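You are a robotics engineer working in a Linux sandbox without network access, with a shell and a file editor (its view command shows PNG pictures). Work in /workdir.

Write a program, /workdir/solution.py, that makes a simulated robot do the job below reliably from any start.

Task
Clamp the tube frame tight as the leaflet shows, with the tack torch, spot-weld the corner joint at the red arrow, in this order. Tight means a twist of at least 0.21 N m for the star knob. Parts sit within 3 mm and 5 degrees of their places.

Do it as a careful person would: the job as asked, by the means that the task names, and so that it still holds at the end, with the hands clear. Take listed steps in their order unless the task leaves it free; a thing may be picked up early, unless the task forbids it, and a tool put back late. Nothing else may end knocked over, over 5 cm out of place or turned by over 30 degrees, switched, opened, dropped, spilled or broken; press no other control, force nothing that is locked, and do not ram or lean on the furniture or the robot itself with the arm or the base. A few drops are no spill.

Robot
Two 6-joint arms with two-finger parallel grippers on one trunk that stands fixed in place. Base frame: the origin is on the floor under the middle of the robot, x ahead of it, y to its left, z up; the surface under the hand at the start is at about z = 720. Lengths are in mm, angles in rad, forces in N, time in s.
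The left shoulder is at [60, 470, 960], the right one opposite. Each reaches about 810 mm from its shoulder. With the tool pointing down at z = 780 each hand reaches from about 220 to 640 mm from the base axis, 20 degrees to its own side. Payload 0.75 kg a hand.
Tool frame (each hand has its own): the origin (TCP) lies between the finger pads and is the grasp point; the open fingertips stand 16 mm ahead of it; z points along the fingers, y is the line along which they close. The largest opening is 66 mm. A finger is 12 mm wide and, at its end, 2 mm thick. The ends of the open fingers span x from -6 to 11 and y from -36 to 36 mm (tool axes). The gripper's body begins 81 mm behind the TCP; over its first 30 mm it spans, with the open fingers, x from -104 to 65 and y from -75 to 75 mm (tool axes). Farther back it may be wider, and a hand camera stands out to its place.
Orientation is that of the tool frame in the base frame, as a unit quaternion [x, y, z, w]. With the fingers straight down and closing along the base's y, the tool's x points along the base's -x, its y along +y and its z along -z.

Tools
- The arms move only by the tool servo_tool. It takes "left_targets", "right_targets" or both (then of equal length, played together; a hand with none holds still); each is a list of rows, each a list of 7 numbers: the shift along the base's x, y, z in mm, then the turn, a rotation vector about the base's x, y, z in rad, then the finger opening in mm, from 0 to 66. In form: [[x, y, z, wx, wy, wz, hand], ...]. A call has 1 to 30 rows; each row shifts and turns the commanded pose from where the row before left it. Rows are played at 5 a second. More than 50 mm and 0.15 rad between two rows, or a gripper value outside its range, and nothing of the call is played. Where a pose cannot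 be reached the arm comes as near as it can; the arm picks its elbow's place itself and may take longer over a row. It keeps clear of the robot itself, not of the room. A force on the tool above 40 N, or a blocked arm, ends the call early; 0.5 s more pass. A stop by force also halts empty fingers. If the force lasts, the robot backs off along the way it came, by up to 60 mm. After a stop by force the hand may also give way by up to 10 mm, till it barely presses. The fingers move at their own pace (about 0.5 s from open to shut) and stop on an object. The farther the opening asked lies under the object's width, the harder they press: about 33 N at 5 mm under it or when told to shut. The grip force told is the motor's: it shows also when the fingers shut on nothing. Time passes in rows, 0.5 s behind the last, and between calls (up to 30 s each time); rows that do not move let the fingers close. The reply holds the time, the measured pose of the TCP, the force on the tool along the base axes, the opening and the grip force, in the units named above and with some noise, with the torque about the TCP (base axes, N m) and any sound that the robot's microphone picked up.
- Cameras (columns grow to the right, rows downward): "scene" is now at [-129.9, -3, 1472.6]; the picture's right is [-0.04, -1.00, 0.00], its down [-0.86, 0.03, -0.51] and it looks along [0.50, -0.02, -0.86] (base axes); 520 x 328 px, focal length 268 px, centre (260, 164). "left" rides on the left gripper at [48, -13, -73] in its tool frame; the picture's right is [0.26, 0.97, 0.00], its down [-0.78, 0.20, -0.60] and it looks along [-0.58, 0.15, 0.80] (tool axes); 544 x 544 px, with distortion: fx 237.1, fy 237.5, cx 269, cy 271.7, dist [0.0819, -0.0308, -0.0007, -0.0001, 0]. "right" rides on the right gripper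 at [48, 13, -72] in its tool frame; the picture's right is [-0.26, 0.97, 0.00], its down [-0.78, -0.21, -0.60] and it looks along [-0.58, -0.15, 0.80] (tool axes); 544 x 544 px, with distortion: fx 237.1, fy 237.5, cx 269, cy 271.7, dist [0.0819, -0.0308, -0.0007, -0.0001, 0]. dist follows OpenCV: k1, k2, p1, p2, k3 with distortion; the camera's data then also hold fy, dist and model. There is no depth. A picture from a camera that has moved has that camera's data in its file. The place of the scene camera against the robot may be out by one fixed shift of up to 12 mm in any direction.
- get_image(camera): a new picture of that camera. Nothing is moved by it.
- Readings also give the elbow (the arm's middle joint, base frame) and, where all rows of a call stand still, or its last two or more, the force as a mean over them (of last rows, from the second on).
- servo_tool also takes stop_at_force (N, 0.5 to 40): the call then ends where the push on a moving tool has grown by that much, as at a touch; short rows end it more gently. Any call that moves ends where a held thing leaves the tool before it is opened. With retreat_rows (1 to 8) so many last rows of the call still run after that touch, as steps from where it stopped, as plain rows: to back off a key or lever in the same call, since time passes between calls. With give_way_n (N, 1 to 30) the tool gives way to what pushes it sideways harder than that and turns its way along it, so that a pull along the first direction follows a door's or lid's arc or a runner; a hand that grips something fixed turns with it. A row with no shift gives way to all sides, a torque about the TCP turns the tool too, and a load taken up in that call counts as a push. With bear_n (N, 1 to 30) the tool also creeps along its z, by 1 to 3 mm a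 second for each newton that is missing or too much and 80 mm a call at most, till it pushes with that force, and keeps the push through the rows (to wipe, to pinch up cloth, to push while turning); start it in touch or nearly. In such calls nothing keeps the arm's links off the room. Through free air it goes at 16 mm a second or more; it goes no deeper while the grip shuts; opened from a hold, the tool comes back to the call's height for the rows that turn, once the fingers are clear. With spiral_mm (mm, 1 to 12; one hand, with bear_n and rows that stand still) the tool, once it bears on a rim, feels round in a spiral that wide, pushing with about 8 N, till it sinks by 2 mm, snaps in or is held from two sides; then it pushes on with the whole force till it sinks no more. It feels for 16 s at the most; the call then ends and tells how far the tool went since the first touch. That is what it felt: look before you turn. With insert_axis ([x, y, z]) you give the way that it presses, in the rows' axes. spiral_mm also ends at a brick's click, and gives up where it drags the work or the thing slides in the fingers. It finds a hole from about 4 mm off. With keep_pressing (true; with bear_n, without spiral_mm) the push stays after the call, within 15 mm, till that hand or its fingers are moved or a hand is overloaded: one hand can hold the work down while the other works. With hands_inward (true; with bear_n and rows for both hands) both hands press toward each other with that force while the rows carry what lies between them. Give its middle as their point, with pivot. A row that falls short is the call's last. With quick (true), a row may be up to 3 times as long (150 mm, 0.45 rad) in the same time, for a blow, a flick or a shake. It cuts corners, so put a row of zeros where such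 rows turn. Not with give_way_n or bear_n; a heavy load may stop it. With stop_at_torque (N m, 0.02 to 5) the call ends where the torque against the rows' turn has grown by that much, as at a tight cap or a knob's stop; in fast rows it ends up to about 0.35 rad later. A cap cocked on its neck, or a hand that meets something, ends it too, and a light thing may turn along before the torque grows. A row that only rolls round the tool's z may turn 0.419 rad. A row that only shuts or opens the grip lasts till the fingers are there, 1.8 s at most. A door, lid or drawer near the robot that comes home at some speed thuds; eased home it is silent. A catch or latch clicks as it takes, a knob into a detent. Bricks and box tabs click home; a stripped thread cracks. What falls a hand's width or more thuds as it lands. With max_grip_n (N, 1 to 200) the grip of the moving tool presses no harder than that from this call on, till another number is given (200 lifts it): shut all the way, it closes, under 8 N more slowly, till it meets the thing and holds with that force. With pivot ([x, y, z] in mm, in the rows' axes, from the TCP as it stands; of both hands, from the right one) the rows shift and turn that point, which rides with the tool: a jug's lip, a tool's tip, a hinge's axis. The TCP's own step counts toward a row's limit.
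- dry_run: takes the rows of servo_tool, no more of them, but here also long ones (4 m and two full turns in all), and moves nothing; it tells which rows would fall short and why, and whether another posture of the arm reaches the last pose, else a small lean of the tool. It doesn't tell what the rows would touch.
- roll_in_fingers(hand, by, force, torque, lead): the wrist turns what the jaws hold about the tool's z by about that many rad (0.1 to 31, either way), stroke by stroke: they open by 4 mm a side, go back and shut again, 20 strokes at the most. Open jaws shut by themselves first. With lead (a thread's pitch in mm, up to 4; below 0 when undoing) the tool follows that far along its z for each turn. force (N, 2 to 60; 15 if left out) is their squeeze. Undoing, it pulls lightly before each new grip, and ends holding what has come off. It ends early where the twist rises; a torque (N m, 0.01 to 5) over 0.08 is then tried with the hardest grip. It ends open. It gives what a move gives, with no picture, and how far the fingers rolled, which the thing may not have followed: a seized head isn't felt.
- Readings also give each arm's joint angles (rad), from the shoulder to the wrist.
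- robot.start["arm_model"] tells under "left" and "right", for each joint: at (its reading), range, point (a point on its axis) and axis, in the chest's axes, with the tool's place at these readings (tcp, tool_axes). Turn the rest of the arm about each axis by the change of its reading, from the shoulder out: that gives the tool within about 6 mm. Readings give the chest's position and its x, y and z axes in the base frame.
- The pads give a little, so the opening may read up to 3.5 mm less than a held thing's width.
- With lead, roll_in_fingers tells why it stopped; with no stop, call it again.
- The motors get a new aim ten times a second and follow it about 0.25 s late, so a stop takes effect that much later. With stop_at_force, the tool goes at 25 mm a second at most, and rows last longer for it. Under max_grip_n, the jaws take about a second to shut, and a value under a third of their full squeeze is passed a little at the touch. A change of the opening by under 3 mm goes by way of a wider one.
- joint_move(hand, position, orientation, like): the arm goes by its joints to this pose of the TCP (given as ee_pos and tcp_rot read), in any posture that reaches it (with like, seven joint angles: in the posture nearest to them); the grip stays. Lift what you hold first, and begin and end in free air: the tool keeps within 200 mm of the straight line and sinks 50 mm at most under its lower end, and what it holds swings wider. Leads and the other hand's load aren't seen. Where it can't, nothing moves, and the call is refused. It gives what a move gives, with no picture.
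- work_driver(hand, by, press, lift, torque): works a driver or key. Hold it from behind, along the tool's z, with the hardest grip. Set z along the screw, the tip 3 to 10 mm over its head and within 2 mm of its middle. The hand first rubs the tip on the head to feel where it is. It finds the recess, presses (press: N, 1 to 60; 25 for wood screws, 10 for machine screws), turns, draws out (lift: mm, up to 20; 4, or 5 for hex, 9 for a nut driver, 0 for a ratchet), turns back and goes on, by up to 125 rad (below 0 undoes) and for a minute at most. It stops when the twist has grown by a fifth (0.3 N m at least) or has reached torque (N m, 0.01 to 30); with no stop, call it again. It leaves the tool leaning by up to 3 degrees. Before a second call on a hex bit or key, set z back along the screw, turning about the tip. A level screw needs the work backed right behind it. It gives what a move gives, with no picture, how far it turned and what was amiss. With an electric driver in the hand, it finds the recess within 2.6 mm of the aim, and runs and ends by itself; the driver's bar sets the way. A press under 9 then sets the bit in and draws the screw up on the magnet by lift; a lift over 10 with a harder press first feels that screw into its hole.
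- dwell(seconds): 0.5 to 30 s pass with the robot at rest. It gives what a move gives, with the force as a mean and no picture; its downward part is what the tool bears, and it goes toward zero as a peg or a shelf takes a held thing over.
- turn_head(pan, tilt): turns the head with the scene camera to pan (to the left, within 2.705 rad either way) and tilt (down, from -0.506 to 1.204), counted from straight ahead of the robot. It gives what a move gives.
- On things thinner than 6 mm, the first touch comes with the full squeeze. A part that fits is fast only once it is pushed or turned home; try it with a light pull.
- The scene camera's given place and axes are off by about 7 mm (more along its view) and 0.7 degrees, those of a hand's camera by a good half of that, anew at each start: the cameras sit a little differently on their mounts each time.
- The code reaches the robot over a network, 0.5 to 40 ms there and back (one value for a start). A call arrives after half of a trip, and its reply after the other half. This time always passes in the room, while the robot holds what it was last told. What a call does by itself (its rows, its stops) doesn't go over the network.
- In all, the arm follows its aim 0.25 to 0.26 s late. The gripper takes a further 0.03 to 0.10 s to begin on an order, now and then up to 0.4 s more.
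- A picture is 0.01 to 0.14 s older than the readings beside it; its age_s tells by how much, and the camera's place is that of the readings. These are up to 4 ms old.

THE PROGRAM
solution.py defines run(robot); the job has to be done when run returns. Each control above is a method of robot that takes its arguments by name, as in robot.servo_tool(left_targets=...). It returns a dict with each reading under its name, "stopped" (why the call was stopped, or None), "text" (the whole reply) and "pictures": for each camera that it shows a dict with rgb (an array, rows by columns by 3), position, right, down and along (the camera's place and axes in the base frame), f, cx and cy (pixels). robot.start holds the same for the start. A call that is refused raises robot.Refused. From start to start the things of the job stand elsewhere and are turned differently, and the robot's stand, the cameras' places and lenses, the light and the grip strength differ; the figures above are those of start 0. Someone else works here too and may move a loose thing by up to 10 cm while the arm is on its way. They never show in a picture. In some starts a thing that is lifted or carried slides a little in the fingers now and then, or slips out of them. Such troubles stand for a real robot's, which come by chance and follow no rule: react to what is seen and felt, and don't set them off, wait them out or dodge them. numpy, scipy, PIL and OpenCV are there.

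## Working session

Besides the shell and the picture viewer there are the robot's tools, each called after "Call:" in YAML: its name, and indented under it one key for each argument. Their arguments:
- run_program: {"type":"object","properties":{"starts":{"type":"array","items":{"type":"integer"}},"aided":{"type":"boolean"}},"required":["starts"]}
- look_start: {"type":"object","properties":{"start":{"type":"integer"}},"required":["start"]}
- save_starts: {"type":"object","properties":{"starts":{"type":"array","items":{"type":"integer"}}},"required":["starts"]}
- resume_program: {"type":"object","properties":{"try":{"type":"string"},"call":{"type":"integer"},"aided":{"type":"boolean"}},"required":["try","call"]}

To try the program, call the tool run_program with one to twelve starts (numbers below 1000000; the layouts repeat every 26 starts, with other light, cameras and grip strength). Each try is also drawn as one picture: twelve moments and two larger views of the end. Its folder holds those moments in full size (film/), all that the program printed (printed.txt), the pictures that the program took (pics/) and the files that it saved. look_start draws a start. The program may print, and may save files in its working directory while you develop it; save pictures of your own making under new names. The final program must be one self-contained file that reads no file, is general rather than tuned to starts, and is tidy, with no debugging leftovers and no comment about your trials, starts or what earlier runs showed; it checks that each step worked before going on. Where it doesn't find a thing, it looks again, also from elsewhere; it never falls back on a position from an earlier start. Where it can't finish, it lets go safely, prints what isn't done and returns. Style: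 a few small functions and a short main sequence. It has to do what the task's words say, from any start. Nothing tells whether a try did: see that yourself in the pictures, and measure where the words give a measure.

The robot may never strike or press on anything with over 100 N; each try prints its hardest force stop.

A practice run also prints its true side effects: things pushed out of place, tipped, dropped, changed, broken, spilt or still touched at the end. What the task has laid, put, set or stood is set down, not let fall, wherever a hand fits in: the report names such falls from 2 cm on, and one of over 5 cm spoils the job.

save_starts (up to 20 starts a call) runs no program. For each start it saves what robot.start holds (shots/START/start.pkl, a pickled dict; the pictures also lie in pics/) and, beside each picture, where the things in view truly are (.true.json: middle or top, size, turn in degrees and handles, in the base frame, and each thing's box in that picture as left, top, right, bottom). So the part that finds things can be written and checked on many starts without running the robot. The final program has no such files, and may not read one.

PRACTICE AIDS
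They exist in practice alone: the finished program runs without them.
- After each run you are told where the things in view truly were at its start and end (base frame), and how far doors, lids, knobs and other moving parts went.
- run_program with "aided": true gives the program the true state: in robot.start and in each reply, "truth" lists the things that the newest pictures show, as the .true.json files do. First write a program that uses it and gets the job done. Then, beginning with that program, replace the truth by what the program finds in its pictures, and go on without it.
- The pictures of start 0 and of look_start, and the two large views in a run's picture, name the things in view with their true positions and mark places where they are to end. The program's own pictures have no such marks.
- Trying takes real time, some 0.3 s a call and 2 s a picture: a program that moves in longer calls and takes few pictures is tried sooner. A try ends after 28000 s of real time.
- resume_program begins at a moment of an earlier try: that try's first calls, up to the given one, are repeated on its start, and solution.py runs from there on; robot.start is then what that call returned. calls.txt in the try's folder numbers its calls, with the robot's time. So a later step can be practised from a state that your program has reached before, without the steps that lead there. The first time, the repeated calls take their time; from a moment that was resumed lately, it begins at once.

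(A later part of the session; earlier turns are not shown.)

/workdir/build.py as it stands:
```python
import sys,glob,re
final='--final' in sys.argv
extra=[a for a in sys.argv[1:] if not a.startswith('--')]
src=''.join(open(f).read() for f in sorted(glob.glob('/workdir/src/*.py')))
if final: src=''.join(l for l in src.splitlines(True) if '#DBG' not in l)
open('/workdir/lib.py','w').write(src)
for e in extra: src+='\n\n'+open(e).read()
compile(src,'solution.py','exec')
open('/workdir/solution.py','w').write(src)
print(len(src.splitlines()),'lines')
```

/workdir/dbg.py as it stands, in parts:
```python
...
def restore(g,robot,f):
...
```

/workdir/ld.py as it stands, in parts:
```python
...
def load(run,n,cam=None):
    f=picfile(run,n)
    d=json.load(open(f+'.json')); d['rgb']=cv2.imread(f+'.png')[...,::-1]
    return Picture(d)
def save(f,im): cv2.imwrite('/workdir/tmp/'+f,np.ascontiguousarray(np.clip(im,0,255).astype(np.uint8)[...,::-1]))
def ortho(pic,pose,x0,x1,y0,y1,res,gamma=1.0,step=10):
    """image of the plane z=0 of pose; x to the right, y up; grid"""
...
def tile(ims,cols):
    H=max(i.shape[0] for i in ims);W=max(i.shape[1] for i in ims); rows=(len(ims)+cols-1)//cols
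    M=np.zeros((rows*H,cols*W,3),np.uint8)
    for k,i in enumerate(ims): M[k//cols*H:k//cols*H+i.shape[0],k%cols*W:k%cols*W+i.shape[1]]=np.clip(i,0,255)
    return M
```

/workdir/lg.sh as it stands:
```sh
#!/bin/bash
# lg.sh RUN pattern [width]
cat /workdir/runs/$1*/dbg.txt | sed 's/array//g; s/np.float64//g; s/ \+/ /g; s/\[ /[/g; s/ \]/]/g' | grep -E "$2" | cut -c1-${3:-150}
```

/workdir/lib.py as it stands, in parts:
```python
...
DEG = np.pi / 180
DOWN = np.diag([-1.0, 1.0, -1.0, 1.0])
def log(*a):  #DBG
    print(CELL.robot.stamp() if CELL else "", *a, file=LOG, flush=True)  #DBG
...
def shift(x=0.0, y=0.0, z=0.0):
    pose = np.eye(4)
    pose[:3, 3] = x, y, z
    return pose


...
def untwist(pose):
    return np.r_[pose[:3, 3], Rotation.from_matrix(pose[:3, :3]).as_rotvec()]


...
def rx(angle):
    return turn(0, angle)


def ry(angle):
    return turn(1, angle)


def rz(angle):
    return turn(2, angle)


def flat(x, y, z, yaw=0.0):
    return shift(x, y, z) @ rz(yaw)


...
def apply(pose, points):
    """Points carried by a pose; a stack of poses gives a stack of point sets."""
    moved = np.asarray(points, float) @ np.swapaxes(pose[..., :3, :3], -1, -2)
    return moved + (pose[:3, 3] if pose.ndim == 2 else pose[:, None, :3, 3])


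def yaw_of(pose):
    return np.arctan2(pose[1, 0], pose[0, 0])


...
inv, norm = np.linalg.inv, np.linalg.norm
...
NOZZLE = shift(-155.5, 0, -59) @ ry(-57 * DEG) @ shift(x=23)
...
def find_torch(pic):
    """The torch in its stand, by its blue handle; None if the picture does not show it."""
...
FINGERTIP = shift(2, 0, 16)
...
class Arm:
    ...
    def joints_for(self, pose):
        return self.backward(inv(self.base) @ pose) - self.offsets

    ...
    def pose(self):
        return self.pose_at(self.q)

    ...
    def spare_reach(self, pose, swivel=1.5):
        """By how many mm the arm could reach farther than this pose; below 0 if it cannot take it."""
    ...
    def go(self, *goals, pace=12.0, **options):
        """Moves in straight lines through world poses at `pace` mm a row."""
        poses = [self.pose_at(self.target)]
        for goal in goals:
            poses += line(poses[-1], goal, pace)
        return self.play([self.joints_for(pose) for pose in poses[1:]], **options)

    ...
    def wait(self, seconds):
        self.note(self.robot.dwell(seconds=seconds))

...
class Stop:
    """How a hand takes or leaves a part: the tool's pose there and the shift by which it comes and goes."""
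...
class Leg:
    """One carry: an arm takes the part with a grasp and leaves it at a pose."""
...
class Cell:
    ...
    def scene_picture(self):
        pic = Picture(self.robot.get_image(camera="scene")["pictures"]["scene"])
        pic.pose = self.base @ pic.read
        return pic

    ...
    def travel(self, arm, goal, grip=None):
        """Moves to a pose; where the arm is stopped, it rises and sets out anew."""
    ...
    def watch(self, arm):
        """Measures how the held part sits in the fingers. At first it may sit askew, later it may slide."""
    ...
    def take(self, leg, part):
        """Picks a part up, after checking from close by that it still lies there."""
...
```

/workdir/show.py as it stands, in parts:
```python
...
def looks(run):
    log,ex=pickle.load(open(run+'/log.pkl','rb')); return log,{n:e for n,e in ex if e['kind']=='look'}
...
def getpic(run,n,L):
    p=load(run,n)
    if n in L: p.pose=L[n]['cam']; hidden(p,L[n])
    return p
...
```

```bash
cd /workdir; cat > exp/r12.py <<'E'
RESUME='/workdir/runs/024_start0/state_831.pkl'
def tt(cell,J=(465,-60,732)):
    return [(t['yaw'],t['tilt'],np.array(t['handles'][0])-J) for t in cell.robot.log[-1][3].get('truth',[]) if t['name']=='tack torch']
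TORCH_GRASP = shift(0, 0, -13) @ DOWN @ inv(FINGERTIP)
def resumed(cell):
    L,R=cell.arms
    pic=cell.scene_picture(); torch=find_torch(pic); cell.joint=np.array([-80,-150,20.])
    cell.parts.append(torch); R.base=R.fitted_base
    stop=Stop(0,torch.pose@TORCH_GRASP,np.array([0,0,45.]),50)
    cell.take(Leg(R,TORCH_GRASP,stop,None,0),torch); log(tt(cell))
    def pose_for(psi,th): return flat(*cell.joint+[0,0,25],psi*DEG)@ry(-th*DEG)@shift(155.5,0,59)
    cell.travel(R,shift(z=25)@pose_for(20,12)@inv(R.hold))
    for psi in range(26,75,3):
        T=pose_for(psi,12)
        R.go(T@inv(R.hold),pace=6,free=False); R.wait(0.6)
        tail=apply(torch.pose,(110,0,0)); e=untwist(R.pose@inv(T@inv(R.hold)))
        log(psi,'lead',round(norm(tail-[346,-256,71])),'pos err',(R.pose-T@inv(R.hold))[:3,3],e[3:]/DEG,R.reply['right_ft_force'],R.reply['right_ft_torque'],torch.pose[:3,3],round(yaw_of(torch.pose)/DEG,1),tt(cell))
        if psi in (38,50,59): cell.scene_picture()
        if abs(R.twist)>0.6: break
    cell.scene_picture()
    R.go(pose_for(20,12)@inv(R.hold),pace=6); log(torch.pose[:3,3],tt(cell)); cell.watch(R)
E
python3 build.py exp/r12.py
```

```text
1513 lines
```

Call:
resume_program:
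  try: "024_start0"
  call: 831
  aided: true

```text
start 0: the program ran to its end; ended at 1453 s after 40 calls; force stops 0; side effects: none; picture: runs/029_start0/film.png
truly, at the start (base frame, mm): long tube middle [479.0, 152.0, 730.0], turned 0.0 degrees; long tube middle [469.0, 204.0, 730.0], turned 4.0 degrees; cross tube middle [406.0, 263.0, 730.0], turned 4.0 degrees; cross tube middle [585.0, 275.0, 730.0], turned 0.0 degrees; cross tube middle [447.0, 366.0, 730.0], turned 3.0 degrees; cross tube middle [662.0, 390.0, 730.0], turned 83.0 degrees; short tube middle [334.0, -269.0, 730.0], turned 1.0 degrees; short tube middle [342.0, -353.0, 730.0], turned 107.0 degrees; short tube middle [473.0, -289.0, 730.0], turned 14.0 degrees; short tube middle [440.0, -355.0, 730.0], turned 2.0 degrees; short tube middle [663.0, -250.0, 730.0], turned 25.0 degrees; short tube middle [603.0, -348.0, 730.0], turned -128.0 degrees; clamp bar middle [435.0, 453.0, 725.0], turned 15.0 degrees; star knob middle [410.0, -424.0, 730.0], turned -166.0 degrees; star knob middle [384.0, -504.0, 730.0], turned 120.0 degrees; tack torch middle [497.0, -480.0, 800.0], turned 180.0 degrees
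truly, at the end (base frame, mm): long tube middle [375.0, -60.0, 742.0], turned 90.0 degrees; long tube middle [555.0, -60.0, 742.0], turned -90.0 degrees; cross tube middle [464.0, -210.0, 742.0], turned -180.0 degrees; cross tube middle [465.0, 90.0, 742.0], turned 0.0 degrees; cross tube middle [465.0, -110.0, 742.0], turned -180.0 degrees; cross tube middle [466.0, -10.0, 742.0], turned 0.0 degrees; short tube middle [430.0, 41.0, 742.0], turned 90.0 degrees; short tube middle [430.0, -59.0, 742.0], turned 90.0 degrees; short tube middle [500.0, 41.0, 742.0], turned -90.0 degrees; short tube middle [430.0, -161.0, 742.0], turned 90.0 degrees; short tube middle [500.0, -161.0, 742.0], turned 90.0 degrees; short tube middle [500.0, -61.0, 742.0], turned -90.0 degrees; clamp bar middle [465.0, -59.0, 757.0], turned 90.0 degrees; star knob middle [465.0, 40.0, 772.0], turned -118.0 degrees; star knob middle [465.0, -160.0, 772.0], turned 129.0 degrees; tack torch middle [496.0, -171.0, 839.0], turned -160.0 degrees
real 36 s
```

```bash
cd /workdir; ./lg.sh 029 . 260
```

```text
[5 1413s] refind tack torch 0.59 (271, 257, 99, 42) [-2.84 -0.33 -0.53 0. -0.7 0.62] T-err [26.95 -0.42 22.47] yaw 0.1 tilt 0/0.7
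[7 1415s] refind tack torch 0.7 (124, 124, 36, 18) [-0.99 0.32 0. 0. -0. 0.05] T-err [25.96 -0.1 22.46] yaw 0.2 tilt 0/0.7
[10 1419s] gripped 31.5 [0.38 -0.39 1.07] 32.2
[12 1421s] watch 0.76 (97, 74, 25, 19) [-0.53 0.74 0.63 0.06 0.27 -0.11] T-err [25.12 0.05 21.24] yaw 0.3 tilt 1/0.7
[12 1421s] [(-180.0, 1, ([58., -421., 131.]))]
[15 1427s] 26 lead 307 pos err [-1.09 -0.9 -2.19] [0.19 0.54 -0.07] [0.0, -0.7, 1.3] [-0.29, 0.23, -0.08] [44.56 -89.59 132.87] 25.8 [(-154.0, 11, ([47., -90., 134.]))]
[17 1429s] 29 lead 319 pos err [-0.01 0.1 -1.5] [0.33 0.16 -0.19] [-12.4, -9.7, -3.4] [-0.09, -0.02, -0.09] [42.28 -82.08 133.54] 28.7 [(-152.0, 11, ([45., -83., 134.]))]
[19 1431s] 32 lead 330 pos err [0.62 -1.32 -1.92] [0.18 0.41 -0.43] [-7.1, -6.5, -2.0] [-0.03, 0.08, -0.17] [39.18 -77.19 133.13] 31.5 [(-149.0, 11, ([42., -78., 134.]))]
[21 1433s] 35 lead 342 pos err [0.48 -1.72 -2.54] [0. 0.27 -0.42] [-7.5, -6.4, -2.4] [-0.07, -0.05, -0.11] [35.01 -71.5 132.51] 34.5 [(-146.0, 11, ([38., -72., 134.]))]
[23 1435s] 38 lead 353 pos err [0.66 -2.61 -2.75] [-0.39 0.18 -0.8] [-1.2, -1.7, -0.7] [-0.19, 0.11, -0.15] [30.84 -66.51 132.3] 37.2 [(-143.0, 11, ([34., -66., 133.]))]
[26 1437s] 41 lead 364 pos err [1.45 -3.16 -2.97] [-0.25 0.25 -0.94] [-2.4, -3.2, -1.8] [-0.13, -0.01, -0.22] [26.96 -61.4 132.08] 40.1 [(-140.0, 11, ([30., -62., 133.]))]
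[28 1439s] 44 lead 375 pos err [-0.56 -5.97 -5.6] [-0.55 0.76 -1.08] [14.3, 10.8, -9.0] [0.04, -0.25, -0.25] [19.97 -58.82 129.48] 42.9 [(-137.0, 10, ([23., -59., 131.]))]
[30 1441s] 47 lead 387 pos err [-1.1 -6.2 -6.32] [-0.59 0.89 -1.22] [14.7, 9.2, -8.5] [-0.22, 0.09, -0.27] [14.2 -53.92 128.76] 45.7 [(-134.0, 10, ([17., -54., 130.]))]
[32 1443s] 50 lead 398 pos err [1.02 -6.45 -6.33] [-0.28 0.67 -1.64] [14.4, 9.4, -7.1] [-0.29, 0.17, -0.4] [10.85 -49.29 128.74] 48.3 [(-132.0, 11, ([14., -49., 130.]))]
[35 1446s] 53 lead 407 pos err [2.91 -7.6 -5.74] [-0.52 0.58 -2.4] [9.0, 4.6, -9.4] [0.03, -0.22, -0.55] [6.99 -45.87 129.32] 50.6 [(-130.0, 11, ([10., -46., 130.]))]
[37 1448s] 56 lead 415 pos err [4.72 -10.25 -6.36] [-0.23 0.76 -3.25] [11.7, 5.7, -9.7] [-0.04, -0.09, -0.65] [2.81 -44.23 128.71] 52.7 [(-128.0, 11, ([6., -44., 130.]))]
[39 1453s] [49.78 -102.49 134.19] [(-160.0, 11, ([53., -103., 135.]))]
[40 1453s] watch 0.98 (81, 79, 24, 18) [0.11 -0. 0.54 0. -0.04 -0.] T-err [19.42 6.65 27.07] yaw 0.2 tilt 11/12.0
```

View /workdir/runs/029_start0/film.png

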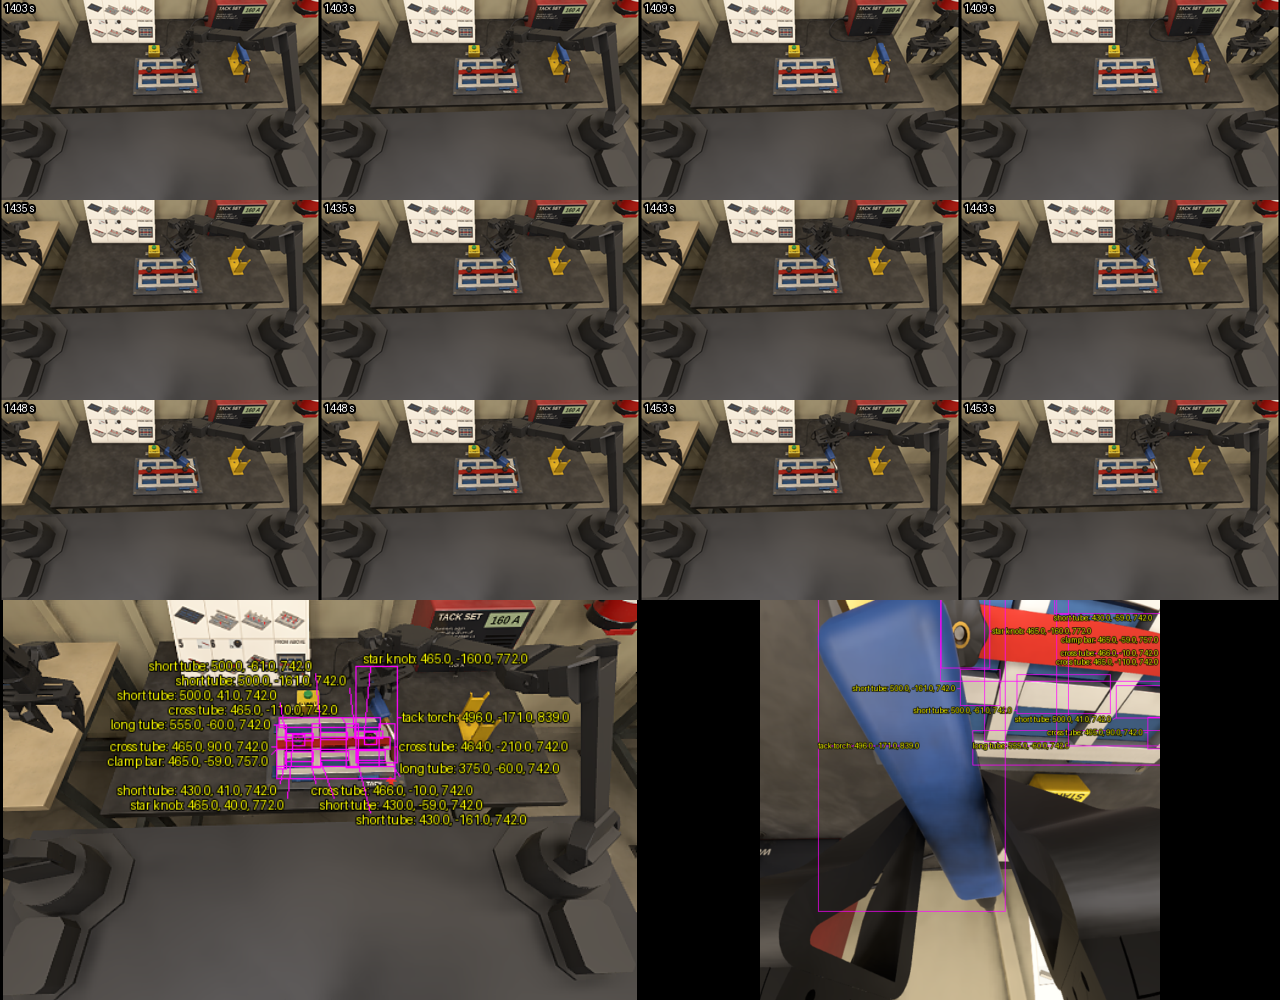

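```bash
cd /workdir; cat > tmp/u1.py <<'E'
import sys; sys.path.insert(0,'/workdir')
from show import *
import dbg, lib
st=pickle.load(open('/workdir/shots/0/start.pkl','rb'))
class R: start=st
cell=dbg.restore(vars(lib),R,'/workdir/runs/024_start0/state_831.pkl')
L,Rr=cell.arms
for a in cell.arms: a.offsets=np.zeros(6)
G=shift(0,0,-13)@DOWN@inv(FINGERTIP)
def aimed(y,p,r): return shift(-80,-150,20)@rz(y*DEG)@ry(-p*DEG)@rx(r*DEG)@shift(*-apply(NOZZLE,(-35.5,0,0)))
def poke(al,ga,ro,over): return shift(-22,6,-27)@rz(al*DEG)@rx((90+ga)*DEG)@rz(ro*DEG)@shift(-2*1,0,over-16)
if __name__=='__main__':
  for J in [(515,-110),(465,-110),(515,-60),(515,-10)]:
    for a in cell.arms: a.base=shift(-J[0],-J[1],-732)
    print(J)
    for ps in (25,30,35,40,45,50,55,60):
        res=[]
        for th,ph,al,ga,ro in itertools.product((5,12,20,28),(0,10,20),(-30,-20,-10,0,10,20),(-8,0,8),(180,0)):
            T=aimed(ps,th,ph); P=T@poke(al,ga,ro,5)
            res.append((round(L.spare_reach(P,2.7)),th,ph,al,ga,ro))
        out=[]
        for ph in (0,10,20):
            b=max(r for r in res if r[2]==ph); T=aimed(ps,*b[1:3]); P=T@poke(*b[3:],5)
            out.append((b,round(norm(apply(T,(110,0,0))-[346,-256,71])),round(Rr.spare_reach(T@G))))
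        print(ps,*out,L.joints_for(P), (P[:3,2]).round(2))
E
python3 tmp/u1.py
```

```text
(515, -110)
25 ((-1, 28, 0, 20, 8, 180), 336, 138) ((-1, 28, 10, 20, 8, 180), 326, 138) ((-1, 28, 20, 20, 8, 180), 315, 131) [ 1.09  1.36  0.4  -1.41  0.5   2.49] [ 0.81 -0.53 -0.24]
30 ((-1, 28, 0, 20, 8, 180), 352, 138) ((-1, 28, 10, 20, 8, 180), 341, 134) ((-1, 28, 20, 20, 8, 180), 329, 123) [ 1.11  1.36  0.4  -1.41  0.61  2.52] [ 0.85 -0.46 -0.24]
35 ((-1, 28, 0, 20, 8, 180), 368, 138) ((-1, 28, 10, 20, 8, 180), 356, 130) ((-1, 28, 20, 20, 8, 180), 345, 116) [ 1.13  1.36  0.4  -1.42  0.71  2.55] [ 0.89 -0.38 -0.24]
40 ((-1, 28, 0, 20, 8, 180), 384, 138) ((-1, 28, 10, 20, 8, 180), 373, 126) ((-1, 28, 20, 20, 8, 180), 361, 109) [ 1.15  1.36  0.4  -1.41  0.82  2.57] [ 0.92 -0.31 -0.24]
45 ((-1, 28, 0, 20, 8, 180), 401, 138) ((-1, 28, 10, 20, 8, 180), 390, 123) ((-1, 28, 20, 20, 8, 180), 378, 103) [ 1.18  1.36  0.4  -1.41  0.92  2.6 ] [ 0.95 -0.22 -0.24]
50 ((8, 28, 0, -30, 0, 0), 418, 139) ((-1, 28, 10, 20, 8, 180), 407, 120) ((-1, 28, 20, 20, 8, 180), 395, 97) [ 1.19  1.36  0.4  -1.4   1.03  2.62] [ 0.96 -0.14 -0.24]
55 ((18, 20, 0, -30, 0, 180), 430, 101) ((6, 20, 10, -30, -8, 0), 418, 81) ((-1, 28, 20, 20, 8, 180), 412, 91) [ 1.21  1.35  0.4  -1.39  1.13  2.64] [ 0.97 -0.06 -0.24]
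60 ((37, 20, 0, -20, 8, 180), 449, 103) ((29, 20, 10, -20, 0, 180), 438, 80) ((14, 12, 20, -20, -8, 180), 425, 23) [ 0.99  1.18  0.88 -2.56  0.28 -2.18] [ 0.65 -0.71 -0.25]
(465, -110)
25 ((-1, 28, 0, 20, 8, 180), 336, 179) ((-1, 28, 10, 20, 8, 180), 326, 182) ((-1, 28, 20, 20, 8, 180), 315, 177) [ 1.16  1.36  0.4  -1.42  0.57  2.52] [ 0.81 -0.53 -0.24]
30 ((-1, 28, 0, 20, 8, 180), 352, 179) ((-1, 28, 10, 20, 8, 180), 341, 178) ((-1, 28, 20, 20, 8, 180), 329, 169) [ 1.18  1.36  0.4  -1.42  0.67  2.55] [ 0.85 -0.46 -0.24]
35 ((3, 28, 0, 0, 8, 180), 368, 179) ((-1, 28, 10, 20, 8, 180), 356, 174) ((-1, 28, 20, 20, 8, 180), 345, 162) [ 1.2   1.36  0.4  -1.42  0.78  2.57] [ 0.89 -0.38 -0.24]
40 ((25, 20, 0, -20, 8, 0), 372, 138) ((13, 28, 10, -20, -8, 0), 373, 170) ((-1, 28, 20, 20, 8, 180), 361, 155) [ 1.23  1.36  0.4  -1.41  0.89  2.59] [ 0.92 -0.31 -0.24]
45 ((36, 28, 0, -10, 8, 180), 401, 180) ((30, 20, 10, -10, 0, 180), 379, 128) ((18, 28, 20, -10, -8, 0), 378, 148) [ 1.09  1.17  0.78 -2.02  0.26  0.09] [ 0.64 -0.72 -0.26]
50 ((46, 20, 0, -30, 0, 0), 411, 140) ((38, 20, 10, -30, -8, 0), 399, 126) ((29, 20, 20, -10, -8, 180), 387, 107) [ 1.08  1.15  0.89 -2.2   0.35 -2.7 ] [ 0.68 -0.69 -0.25]
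55 ((56, 20, 0, -20, 8, 180), 430, 142) ((49, 20, 10, -20, 0, 180), 418, 124) ((41, 20, 20, -20, -8, 180), 407, 102) [ 1.06  1.08  1.   -2.46  0.27 -2.4 ] [ 0.61 -0.74 -0.29]
60 ((66, 12, 0, -20, 8, 180), 448, 107) ((60, 12, 10, -20, 0, 180), 436, 88) ((53, 12, 20, -20, -8, 180), 425, 66) [ 1.07  1.08  1.1  -2.55  0.41 -2.15] [ 0.65 -0.71 -0.25]
(515, -60)
25 ((-1, 28, 0, 20, 0, 180), 336, 112) ((-1, 28, 10, 20, 8, 180), 326, 116) ((-1, 28, 20, 20, 8, 180), 315, 114) [ 1.05  1.36  0.4  -1.41  0.46  2.49] [ 0.81 -0.53 -0.24]
30 ((16, 28, 0, -10, 8, 0), 352, 112) ((3, 28, 10, -10, 0, 0), 341, 112) ((-1, 28, 20, 20, 8, 180), 329, 106) [ 1.08  1.36  0.4  -1.42  0.57  2.52] [ 0.85 -0.46 -0.24]
35 ((33, 28, 0, -10, 8, 0), 368, 112) ((15, 28, 10, -20, 0, 0), 356, 108) ((0, 28, 20, -10, 8, 0), 345, 98) [ 0.95  1.21  0.53 -0.17  0.35 -1.87] [ 0.55 -0.67 -0.49]
40 ((37, 28, 0, -20, 8, 0), 384, 112) ((34, 28, 10, 0, 0, 180), 373, 105) ((26, 28, 20, 0, -8, 180), 361, 91) [ 0.99  1.16  0.87 -2.46  0.34 -2.68] [ 0.7  -0.69 -0.18]
45 ((50, 28, 0, -20, 0, 0), 401, 112) ((43, 28, 10, -20, -8, 0), 390, 101) ((33, 20, 20, -20, -8, 0), 367, 46) [0.87 1.11 0.94 2.35 0.25 2.07] [ 0.47 -0.83 -0.29]
50 ((58, 28, 0, -10, 8, 180), 418, 113) ((50, 28, 10, -10, 0, 180), 407, 98) ((45, 20, 20, -10, -8, 180), 387, 41) [ 0.96  1.08  1.04 -2.63  0.33 -2.31] [ 0.68 -0.69 -0.25]
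55 ((68, 20, 0, -30, 0, 0), 430, 73) ((62, 12, 10, -10, 0, 180), 415, 20) ((55, 12, 20, -10, -8, 180), 404, 2) [ 0.96  1.08  1.11 -2.61  0.44 -2.16] [ 0.72 -0.66 -0.23]
60 ((74, 12, 0, -10, 8, 180), 448, 38) ((71, 5, 10, -30, 8, 0), 436, -1) ((63, 20, 20, -20, -8, 180), 426, 32) [ 0.97  1.    1.17 -2.63  0.35 -2.23] [ 0.67 -0.68 -0.29]
(515, -10)
25 ((53, 28, 0, 0, 8, 0), 336, 83) ((46, 28, 10, 0, 8, 0), 326, 91) ((40, 28, 20, 0, -8, 0), 315, 92) [0.85 1.1  0.99 2.63 0.38 1.52] [ 0.5  -0.85 -0.18]
30 ((57, 28, 0, -10, 8, 0), 352, 83) ((55, 28, 10, 10, 8, 180), 341, 87) ((46, 28, 20, 10, 0, 180), 329, 84) [ 0.96  1.06  1.05 -2.49  0.38 -2.69] [ 0.73 -0.65 -0.22]
35 ((71, 28, 0, -10, 8, 0), 368, 82) ((63, 28, 10, -10, 0, 180), 356, 83) ((56, 28, 20, -10, -8, 0), 345, 76) [0.85 1.01 1.12 2.62 0.34 1.58] [ 0.51 -0.82 -0.26]
40 ((74, 28, 0, 10, 8, 180), 384, 82) ((70, 28, 10, 0, 8, 180), 373, 79) ((61, 20, 20, 0, 0, 180), 348, 29) [ 0.92  1.    1.16 -2.57  0.3  -2.44] [ 0.69 -0.64 -0.32]
45 ((87, 28, 0, -20, 8, 0), 401, 83) ((80, 28, 10, 0, 0, 180), 390, 75) ((73, 20, 20, 0, -8, 180), 367, 23) [ 0.93  1.01  1.24 -2.7   0.52 -2.27] [ 0.74 -0.64 -0.2 ]
50 ((94, 20, 0, 0, 8, 180), 411, 41) ((88, 12, 10, 0, 0, 180), 394, -1) ((82, 28, 20, -10, -8, 180), 395, 55) [ 0.94  0.92  1.3  -2.7   0.42 -2.37] [ 0.7  -0.66 -0.26]
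55 ((104, 28, 0, -10, 8, 180), 435, 83) ((98, 12, 10, -10, 8, 180), 415, -1) ((92, 20, 20, -10, -8, 180), 407, 11) [ 0.94  0.93  1.36 -2.67  0.51 -2.23] [ 0.74 -0.63 -0.25]
60 ((114, 12, 0, -10, 8, 0), 448, 5) ((108, 12, 10, -10, 0, 180), 436, -1) ((101, 12, 20, -10, -8, 180), 425, -1) [ 0.95  0.95  1.41 -2.63  0.61 -2.08] [ 0.77 -0.59 -0.23]
```

```bash
cd /workdir; cat > tmp/u2.py <<'E'
from u1 import *
def poke(al,ga,ro,over,x=-18): return shift(x,6,-26)@rz(al*DEG)@rx((90+ga)*DEG)@rz(ro*DEG)@shift(-2*1,0,over-16)
for J in [(515,-110),(465,-110),(515,-60)]:
    for a in cell.arms: a.base=shift(-J[0],-J[1],-732)
    print(J)
    for th,ph in itertools.product((12,20,28,36),(-10,0,10)):
        for ps in range(20,64,2):
            T=aimed(ps,th,ph)
            res=[(round(L.spare_reach(T@poke(al,ga,180,4),2.7)),al,ga) for al,ga in itertools.product(range(-40,21,5),(0,5,10))]
            b=max(res)
            if b[0]>=6: break
        P=T@poke(*b[1:],180,4); tail=apply(T,(110,0,0)); d=np.array([346,-256,71])-tail
        print(th,ph,'psi',ps,b,'lead',round(norm(d)),(d/norm(d))@T[:3,:3],'R',round(Rr.spare_reach(T@G)),L.joints_for(P),P[:3,2],'noz',round(np.degrees(np.arcsin((T@NOZZLE)[2,0]))))
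E
cd tmp; python3 u2.py
```

```text
(515, -110)
12 -10 psi 54 (7, -30, 10) lead 434 [-0.23 -0.93 -0.29] R 78 [ 0.88  1.2   0.95  2.6   0.51 -1.39] [ 0.42 -0.9  -0.12] noz 67
12 0 psi 52 (14, -25, 10) lead 414 [-0.21 -0.97 -0.14] R 63 [ 0.9   1.18  0.87  2.52  0.27 -1.2 ] [ 0.47 -0.84 -0.26] noz 69
12 10 psi 54 (8, -25, 0) lead 411 [-0.24 -0.97  0.04] R 46 [ 0.91  1.2   0.85  2.65  0.26 -1.24] [ 0.5  -0.83 -0.24] noz 67
20 -10 psi 50 (16, -25, 10) lead 422 [-0.17 -0.91 -0.37] R 111 [ 0.9   1.18  0.89  2.61  0.39 -1.5 ] [ 0.45 -0.88 -0.16] noz 74
20 0 psi 50 (13, -25, 5) lead 411 [-0.18 -0.96 -0.21] R 99 [ 0.91  1.19  0.82  2.43  0.27 -1.24] [ 0.46 -0.86 -0.23] noz 77
20 10 psi 54 (11, -15, 10) lead 415 [-0.24 -0.97 -0.02] R 81 [ 1.02  1.18  0.7  -1.1   0.26  2.44] [ 0.66 -0.63 -0.4 ] noz 74
28 -10 psi 46 (16, -20, 10) lead 416 [-0.13 -0.88 -0.46] R 148 [ 0.93  1.18  0.82  2.66  0.3  -1.65] [ 0.47 -0.86 -0.17] noz 80
28 0 psi 48 (7, -25, 0) lead 411 [-0.16 -0.94 -0.29] R 139 [ 0.91  1.2   0.75  2.28  0.27 -1.22] [ 0.42 -0.88 -0.2 ] noz 85
28 10 psi 52 (8, -15, 5) lead 413 [-0.22 -0.97 -0.09] R 119 [ 1.03  1.19  0.65 -1.24  0.25  2.43] [ 0.67 -0.66 -0.34] noz 80
36 -10 psi 44 (7, -20, 5) lead 421 [-0.13 -0.83 -0.54] R 188 [ 0.93  1.2   0.76  2.45  0.31 -1.58] [ 0.42 -0.9  -0.14] noz 81
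36 0 psi 48 (6, -10, 10) lead 422 [-0.18 -0.92 -0.35] R 179 [ 1.06  1.2   0.67 -1.72  0.29  2.73] [ 0.7  -0.68 -0.24] noz 87
36 10 psi 54 (7, -15, 0) lead 428 [-0.25 -0.96 -0.12] R 155 [ 1.07  1.2   0.64 -1.44  0.32  2.52] [ 0.7  -0.65 -0.29] noz 81
(465, -110)
12 -10 psi 44 (9, -25, 10) lead 392 [-0.09 -0.94 -0.34] R 105 [ 0.9   1.19  0.98  2.53  0.58 -1.34] [ 0.34 -0.93 -0.1 ] noz 67
12 0 psi 40 (14, -15, 10) lead 363 [-0.03 -0.98 -0.2 ] R 99 [ 0.95  1.18  0.89  2.66  0.31 -1.35] [ 0.45 -0.87 -0.22] noz 69
12 10 psi 44 (21, -5, 5) lead 368 [-0.09 -1.   -0.01] R 90 [ 1.04  1.17  0.89 -2.37  0.28 -2.47] [ 0.65 -0.71 -0.27] noz 67
20 -10 psi 38 (10, -15, 10) lead 375 [-0.   -0.89 -0.46] R 139 [ 0.94  1.19  0.92  2.69  0.49 -1.57] [ 0.41 -0.91 -0.09] noz 74
20 0 psi 38 (20, -20, 10) lead 364 [-0.   -0.95 -0.31] R 138 [ 0.94  1.17  0.81  2.05  0.26 -0.9 ] [ 0.37 -0.89 -0.28] noz 77
20 10 psi 40 (12, -5, 0) lead 360 [-0.03 -0.99 -0.13] R 130 [ 1.04  1.19  0.84 -2.65  0.3  -2.36] [ 0.61 -0.77 -0.19] noz 74
28 -10 psi 34 (12, -15, 10) lead 375 [ 0.03 -0.81 -0.58] R 176 [ 0.95  1.19  0.84  2.46  0.41 -1.49] [ 0.36 -0.93 -0.12] noz 80
28 0 psi 34 (11, -15, 5) lead 364 [ 0.03 -0.89 -0.45] R 179 [ 0.96  1.19  0.77  2.31  0.28 -1.28] [ 0.38 -0.9  -0.2 ] noz 85
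28 10 psi 38 (15, -5, 0) lead 366 [-0.03 -0.97 -0.25] R 172 [ 1.06  1.18  0.8  -2.51  0.26 -2.64] [ 0.61 -0.77 -0.19] noz 80
36 -10 psi 30 (12, -10, 10) lead 382 [ 0.03 -0.72 -0.69] R 215 [ 0.98  1.19  0.8   2.55  0.38 -1.69] [ 0.37 -0.92 -0.1 ] noz 81
36 0 psi 30 (7, 0, 10) lead 373 [ 0.04 -0.82 -0.57] R 222 [ 1.07  1.2   0.75 -2.65  0.26 -2.67] [ 0.58 -0.8  -0.14] noz 87
36 10 psi 38 (12, -5, 5) lead 383 [-0.06 -0.94 -0.33] R 213 [ 1.11  1.18  0.71 -1.7   0.28  2.72] [ 0.66 -0.71 -0.26] noz 81
(515, -60)
12 -10 psi 42 (14, -15, 10) lead 383 [-0.06 -0.94 -0.35] R 33 [ 0.82  1.18  1.04  2.68  0.64 -1.46] [ 0.46 -0.88 -0.06] noz 67
12 0 psi 36 (8, -10, 10) lead 345 [ 0.04 -0.97 -0.23] R 30 [ 0.83  1.2   0.88  2.43  0.38 -1.16] [ 0.46 -0.86 -0.21] noz 69
12 10 psi 38 (13, 5, 5) lead 342 [ 0.01 -1.   -0.05] R 26 [ 0.94  1.19  0.88 -2.54  0.3  -2.34] [ 0.7  -0.67 -0.23] noz 67
20 -10 psi 36 (13, -10, 10) lead 368 [ 0.03 -0.88 -0.48] R 68 [ 0.83  1.19  0.96  2.63  0.57 -1.52] [ 0.45 -0.89 -0.06] noz 74
20 0 psi 32 (15, -5, 10) lead 341 [ 0.09 -0.92 -0.37] R 70 [ 0.86  1.18  0.86  2.57  0.32 -1.41] [ 0.5  -0.84 -0.19] noz 77
20 10 psi 34 (13, 5, 5) lead 337 [ 0.06 -0.98 -0.19] R 68 [ 0.95  1.19  0.83 -2.58  0.27 -2.46] [ 0.68 -0.7  -0.21] noz 74
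28 -10 psi 30 (6, -5, 10) lead 362 [ 0.08 -0.78 -0.62] R 105 [ 0.85  1.2   0.88  2.59  0.54 -1.6 ] [ 0.43 -0.9  -0.04] noz 80
28 0 psi 28 (16, -5, 10) lead 345 [ 0.12 -0.85 -0.51] R 112 [ 0.87  1.18  0.8   2.37  0.29 -1.36] [ 0.47 -0.86 -0.19] noz 85
28 10 psi 32 (19, 5, 5) lead 347 [ 0.06 -0.95 -0.32] R 111 [ 0.97  1.17  0.82 -2.53  0.28 -2.64] [ 0.68 -0.71 -0.19] noz 80
36 -10 psi 26 (8, -5, 10) lead 371 [ 0.08 -0.67 -0.73] R 144 [ 0.86  1.2   0.83  2.42  0.51 -1.58] [ 0.37 -0.93 -0.05] noz 81
36 0 psi 22 (7, 0, 10) lead 353 [ 0.13 -0.73 -0.67] R 155 [ 0.9   1.2   0.75  2.47  0.3  -1.58] [ 0.46 -0.87 -0.14] noz 87
36 10 psi 28 (19, 5, 5) lead 357 [ 0.06 -0.88 -0.47] R 157 [ 0.98  1.17  0.79 -2.64  0.26 -2.69] [ 0.65 -0.75 -0.16] noz 81
```

```bash
cd /workdir; cat > tmp/u3.py <<'E'
import sys; sys.path.insert(0,'/workdir')
from show import *
ims=[]
run='/workdir/runs/025_start0'; log,L=looks(run); print(sorted(L))
for n in (27,29,49,51):
    p=getpic(run,n,L); ims.append(cv2.resize(p.rgb[::-1,::-1],(400,400),interpolation=cv2.INTER_AREA))
run6='/workdir/runs/026_start0'; log6,L6=looks(run6); print(sorted(L6),[L6[n]['side'] for n in sorted(L6)])
for n in (27,29,49,51):
    p=getpic(run,n,L); ims.append(ortho(p,shift(-80,-150,21),-25,25,-25,25,.125))
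n6=[n for n in L6 if L6[n]['side']=='left'][-1]
p=getpic(run6,n6,L6); ims.append(ortho(p,shift(-80,-150,21),-25,25,-25,25,.125))
for n in (33,35,37):
    p=getpic(run,n,L); ims.append(cv2.resize(p.rgb[::-1,::-1],(400,400),interpolation=cv2.INTER_AREA))
save('a.png',tile(ims,4))
E
python3 tmp/u3.py
```

```text
[2, 4, 6, 8, 10, 12, 16, 20, 25, 27, 29, 31, 33, 35, 37, 49, 51]
[9, 15, 26, 29] ['right', 'right', 'left', 'right']
```

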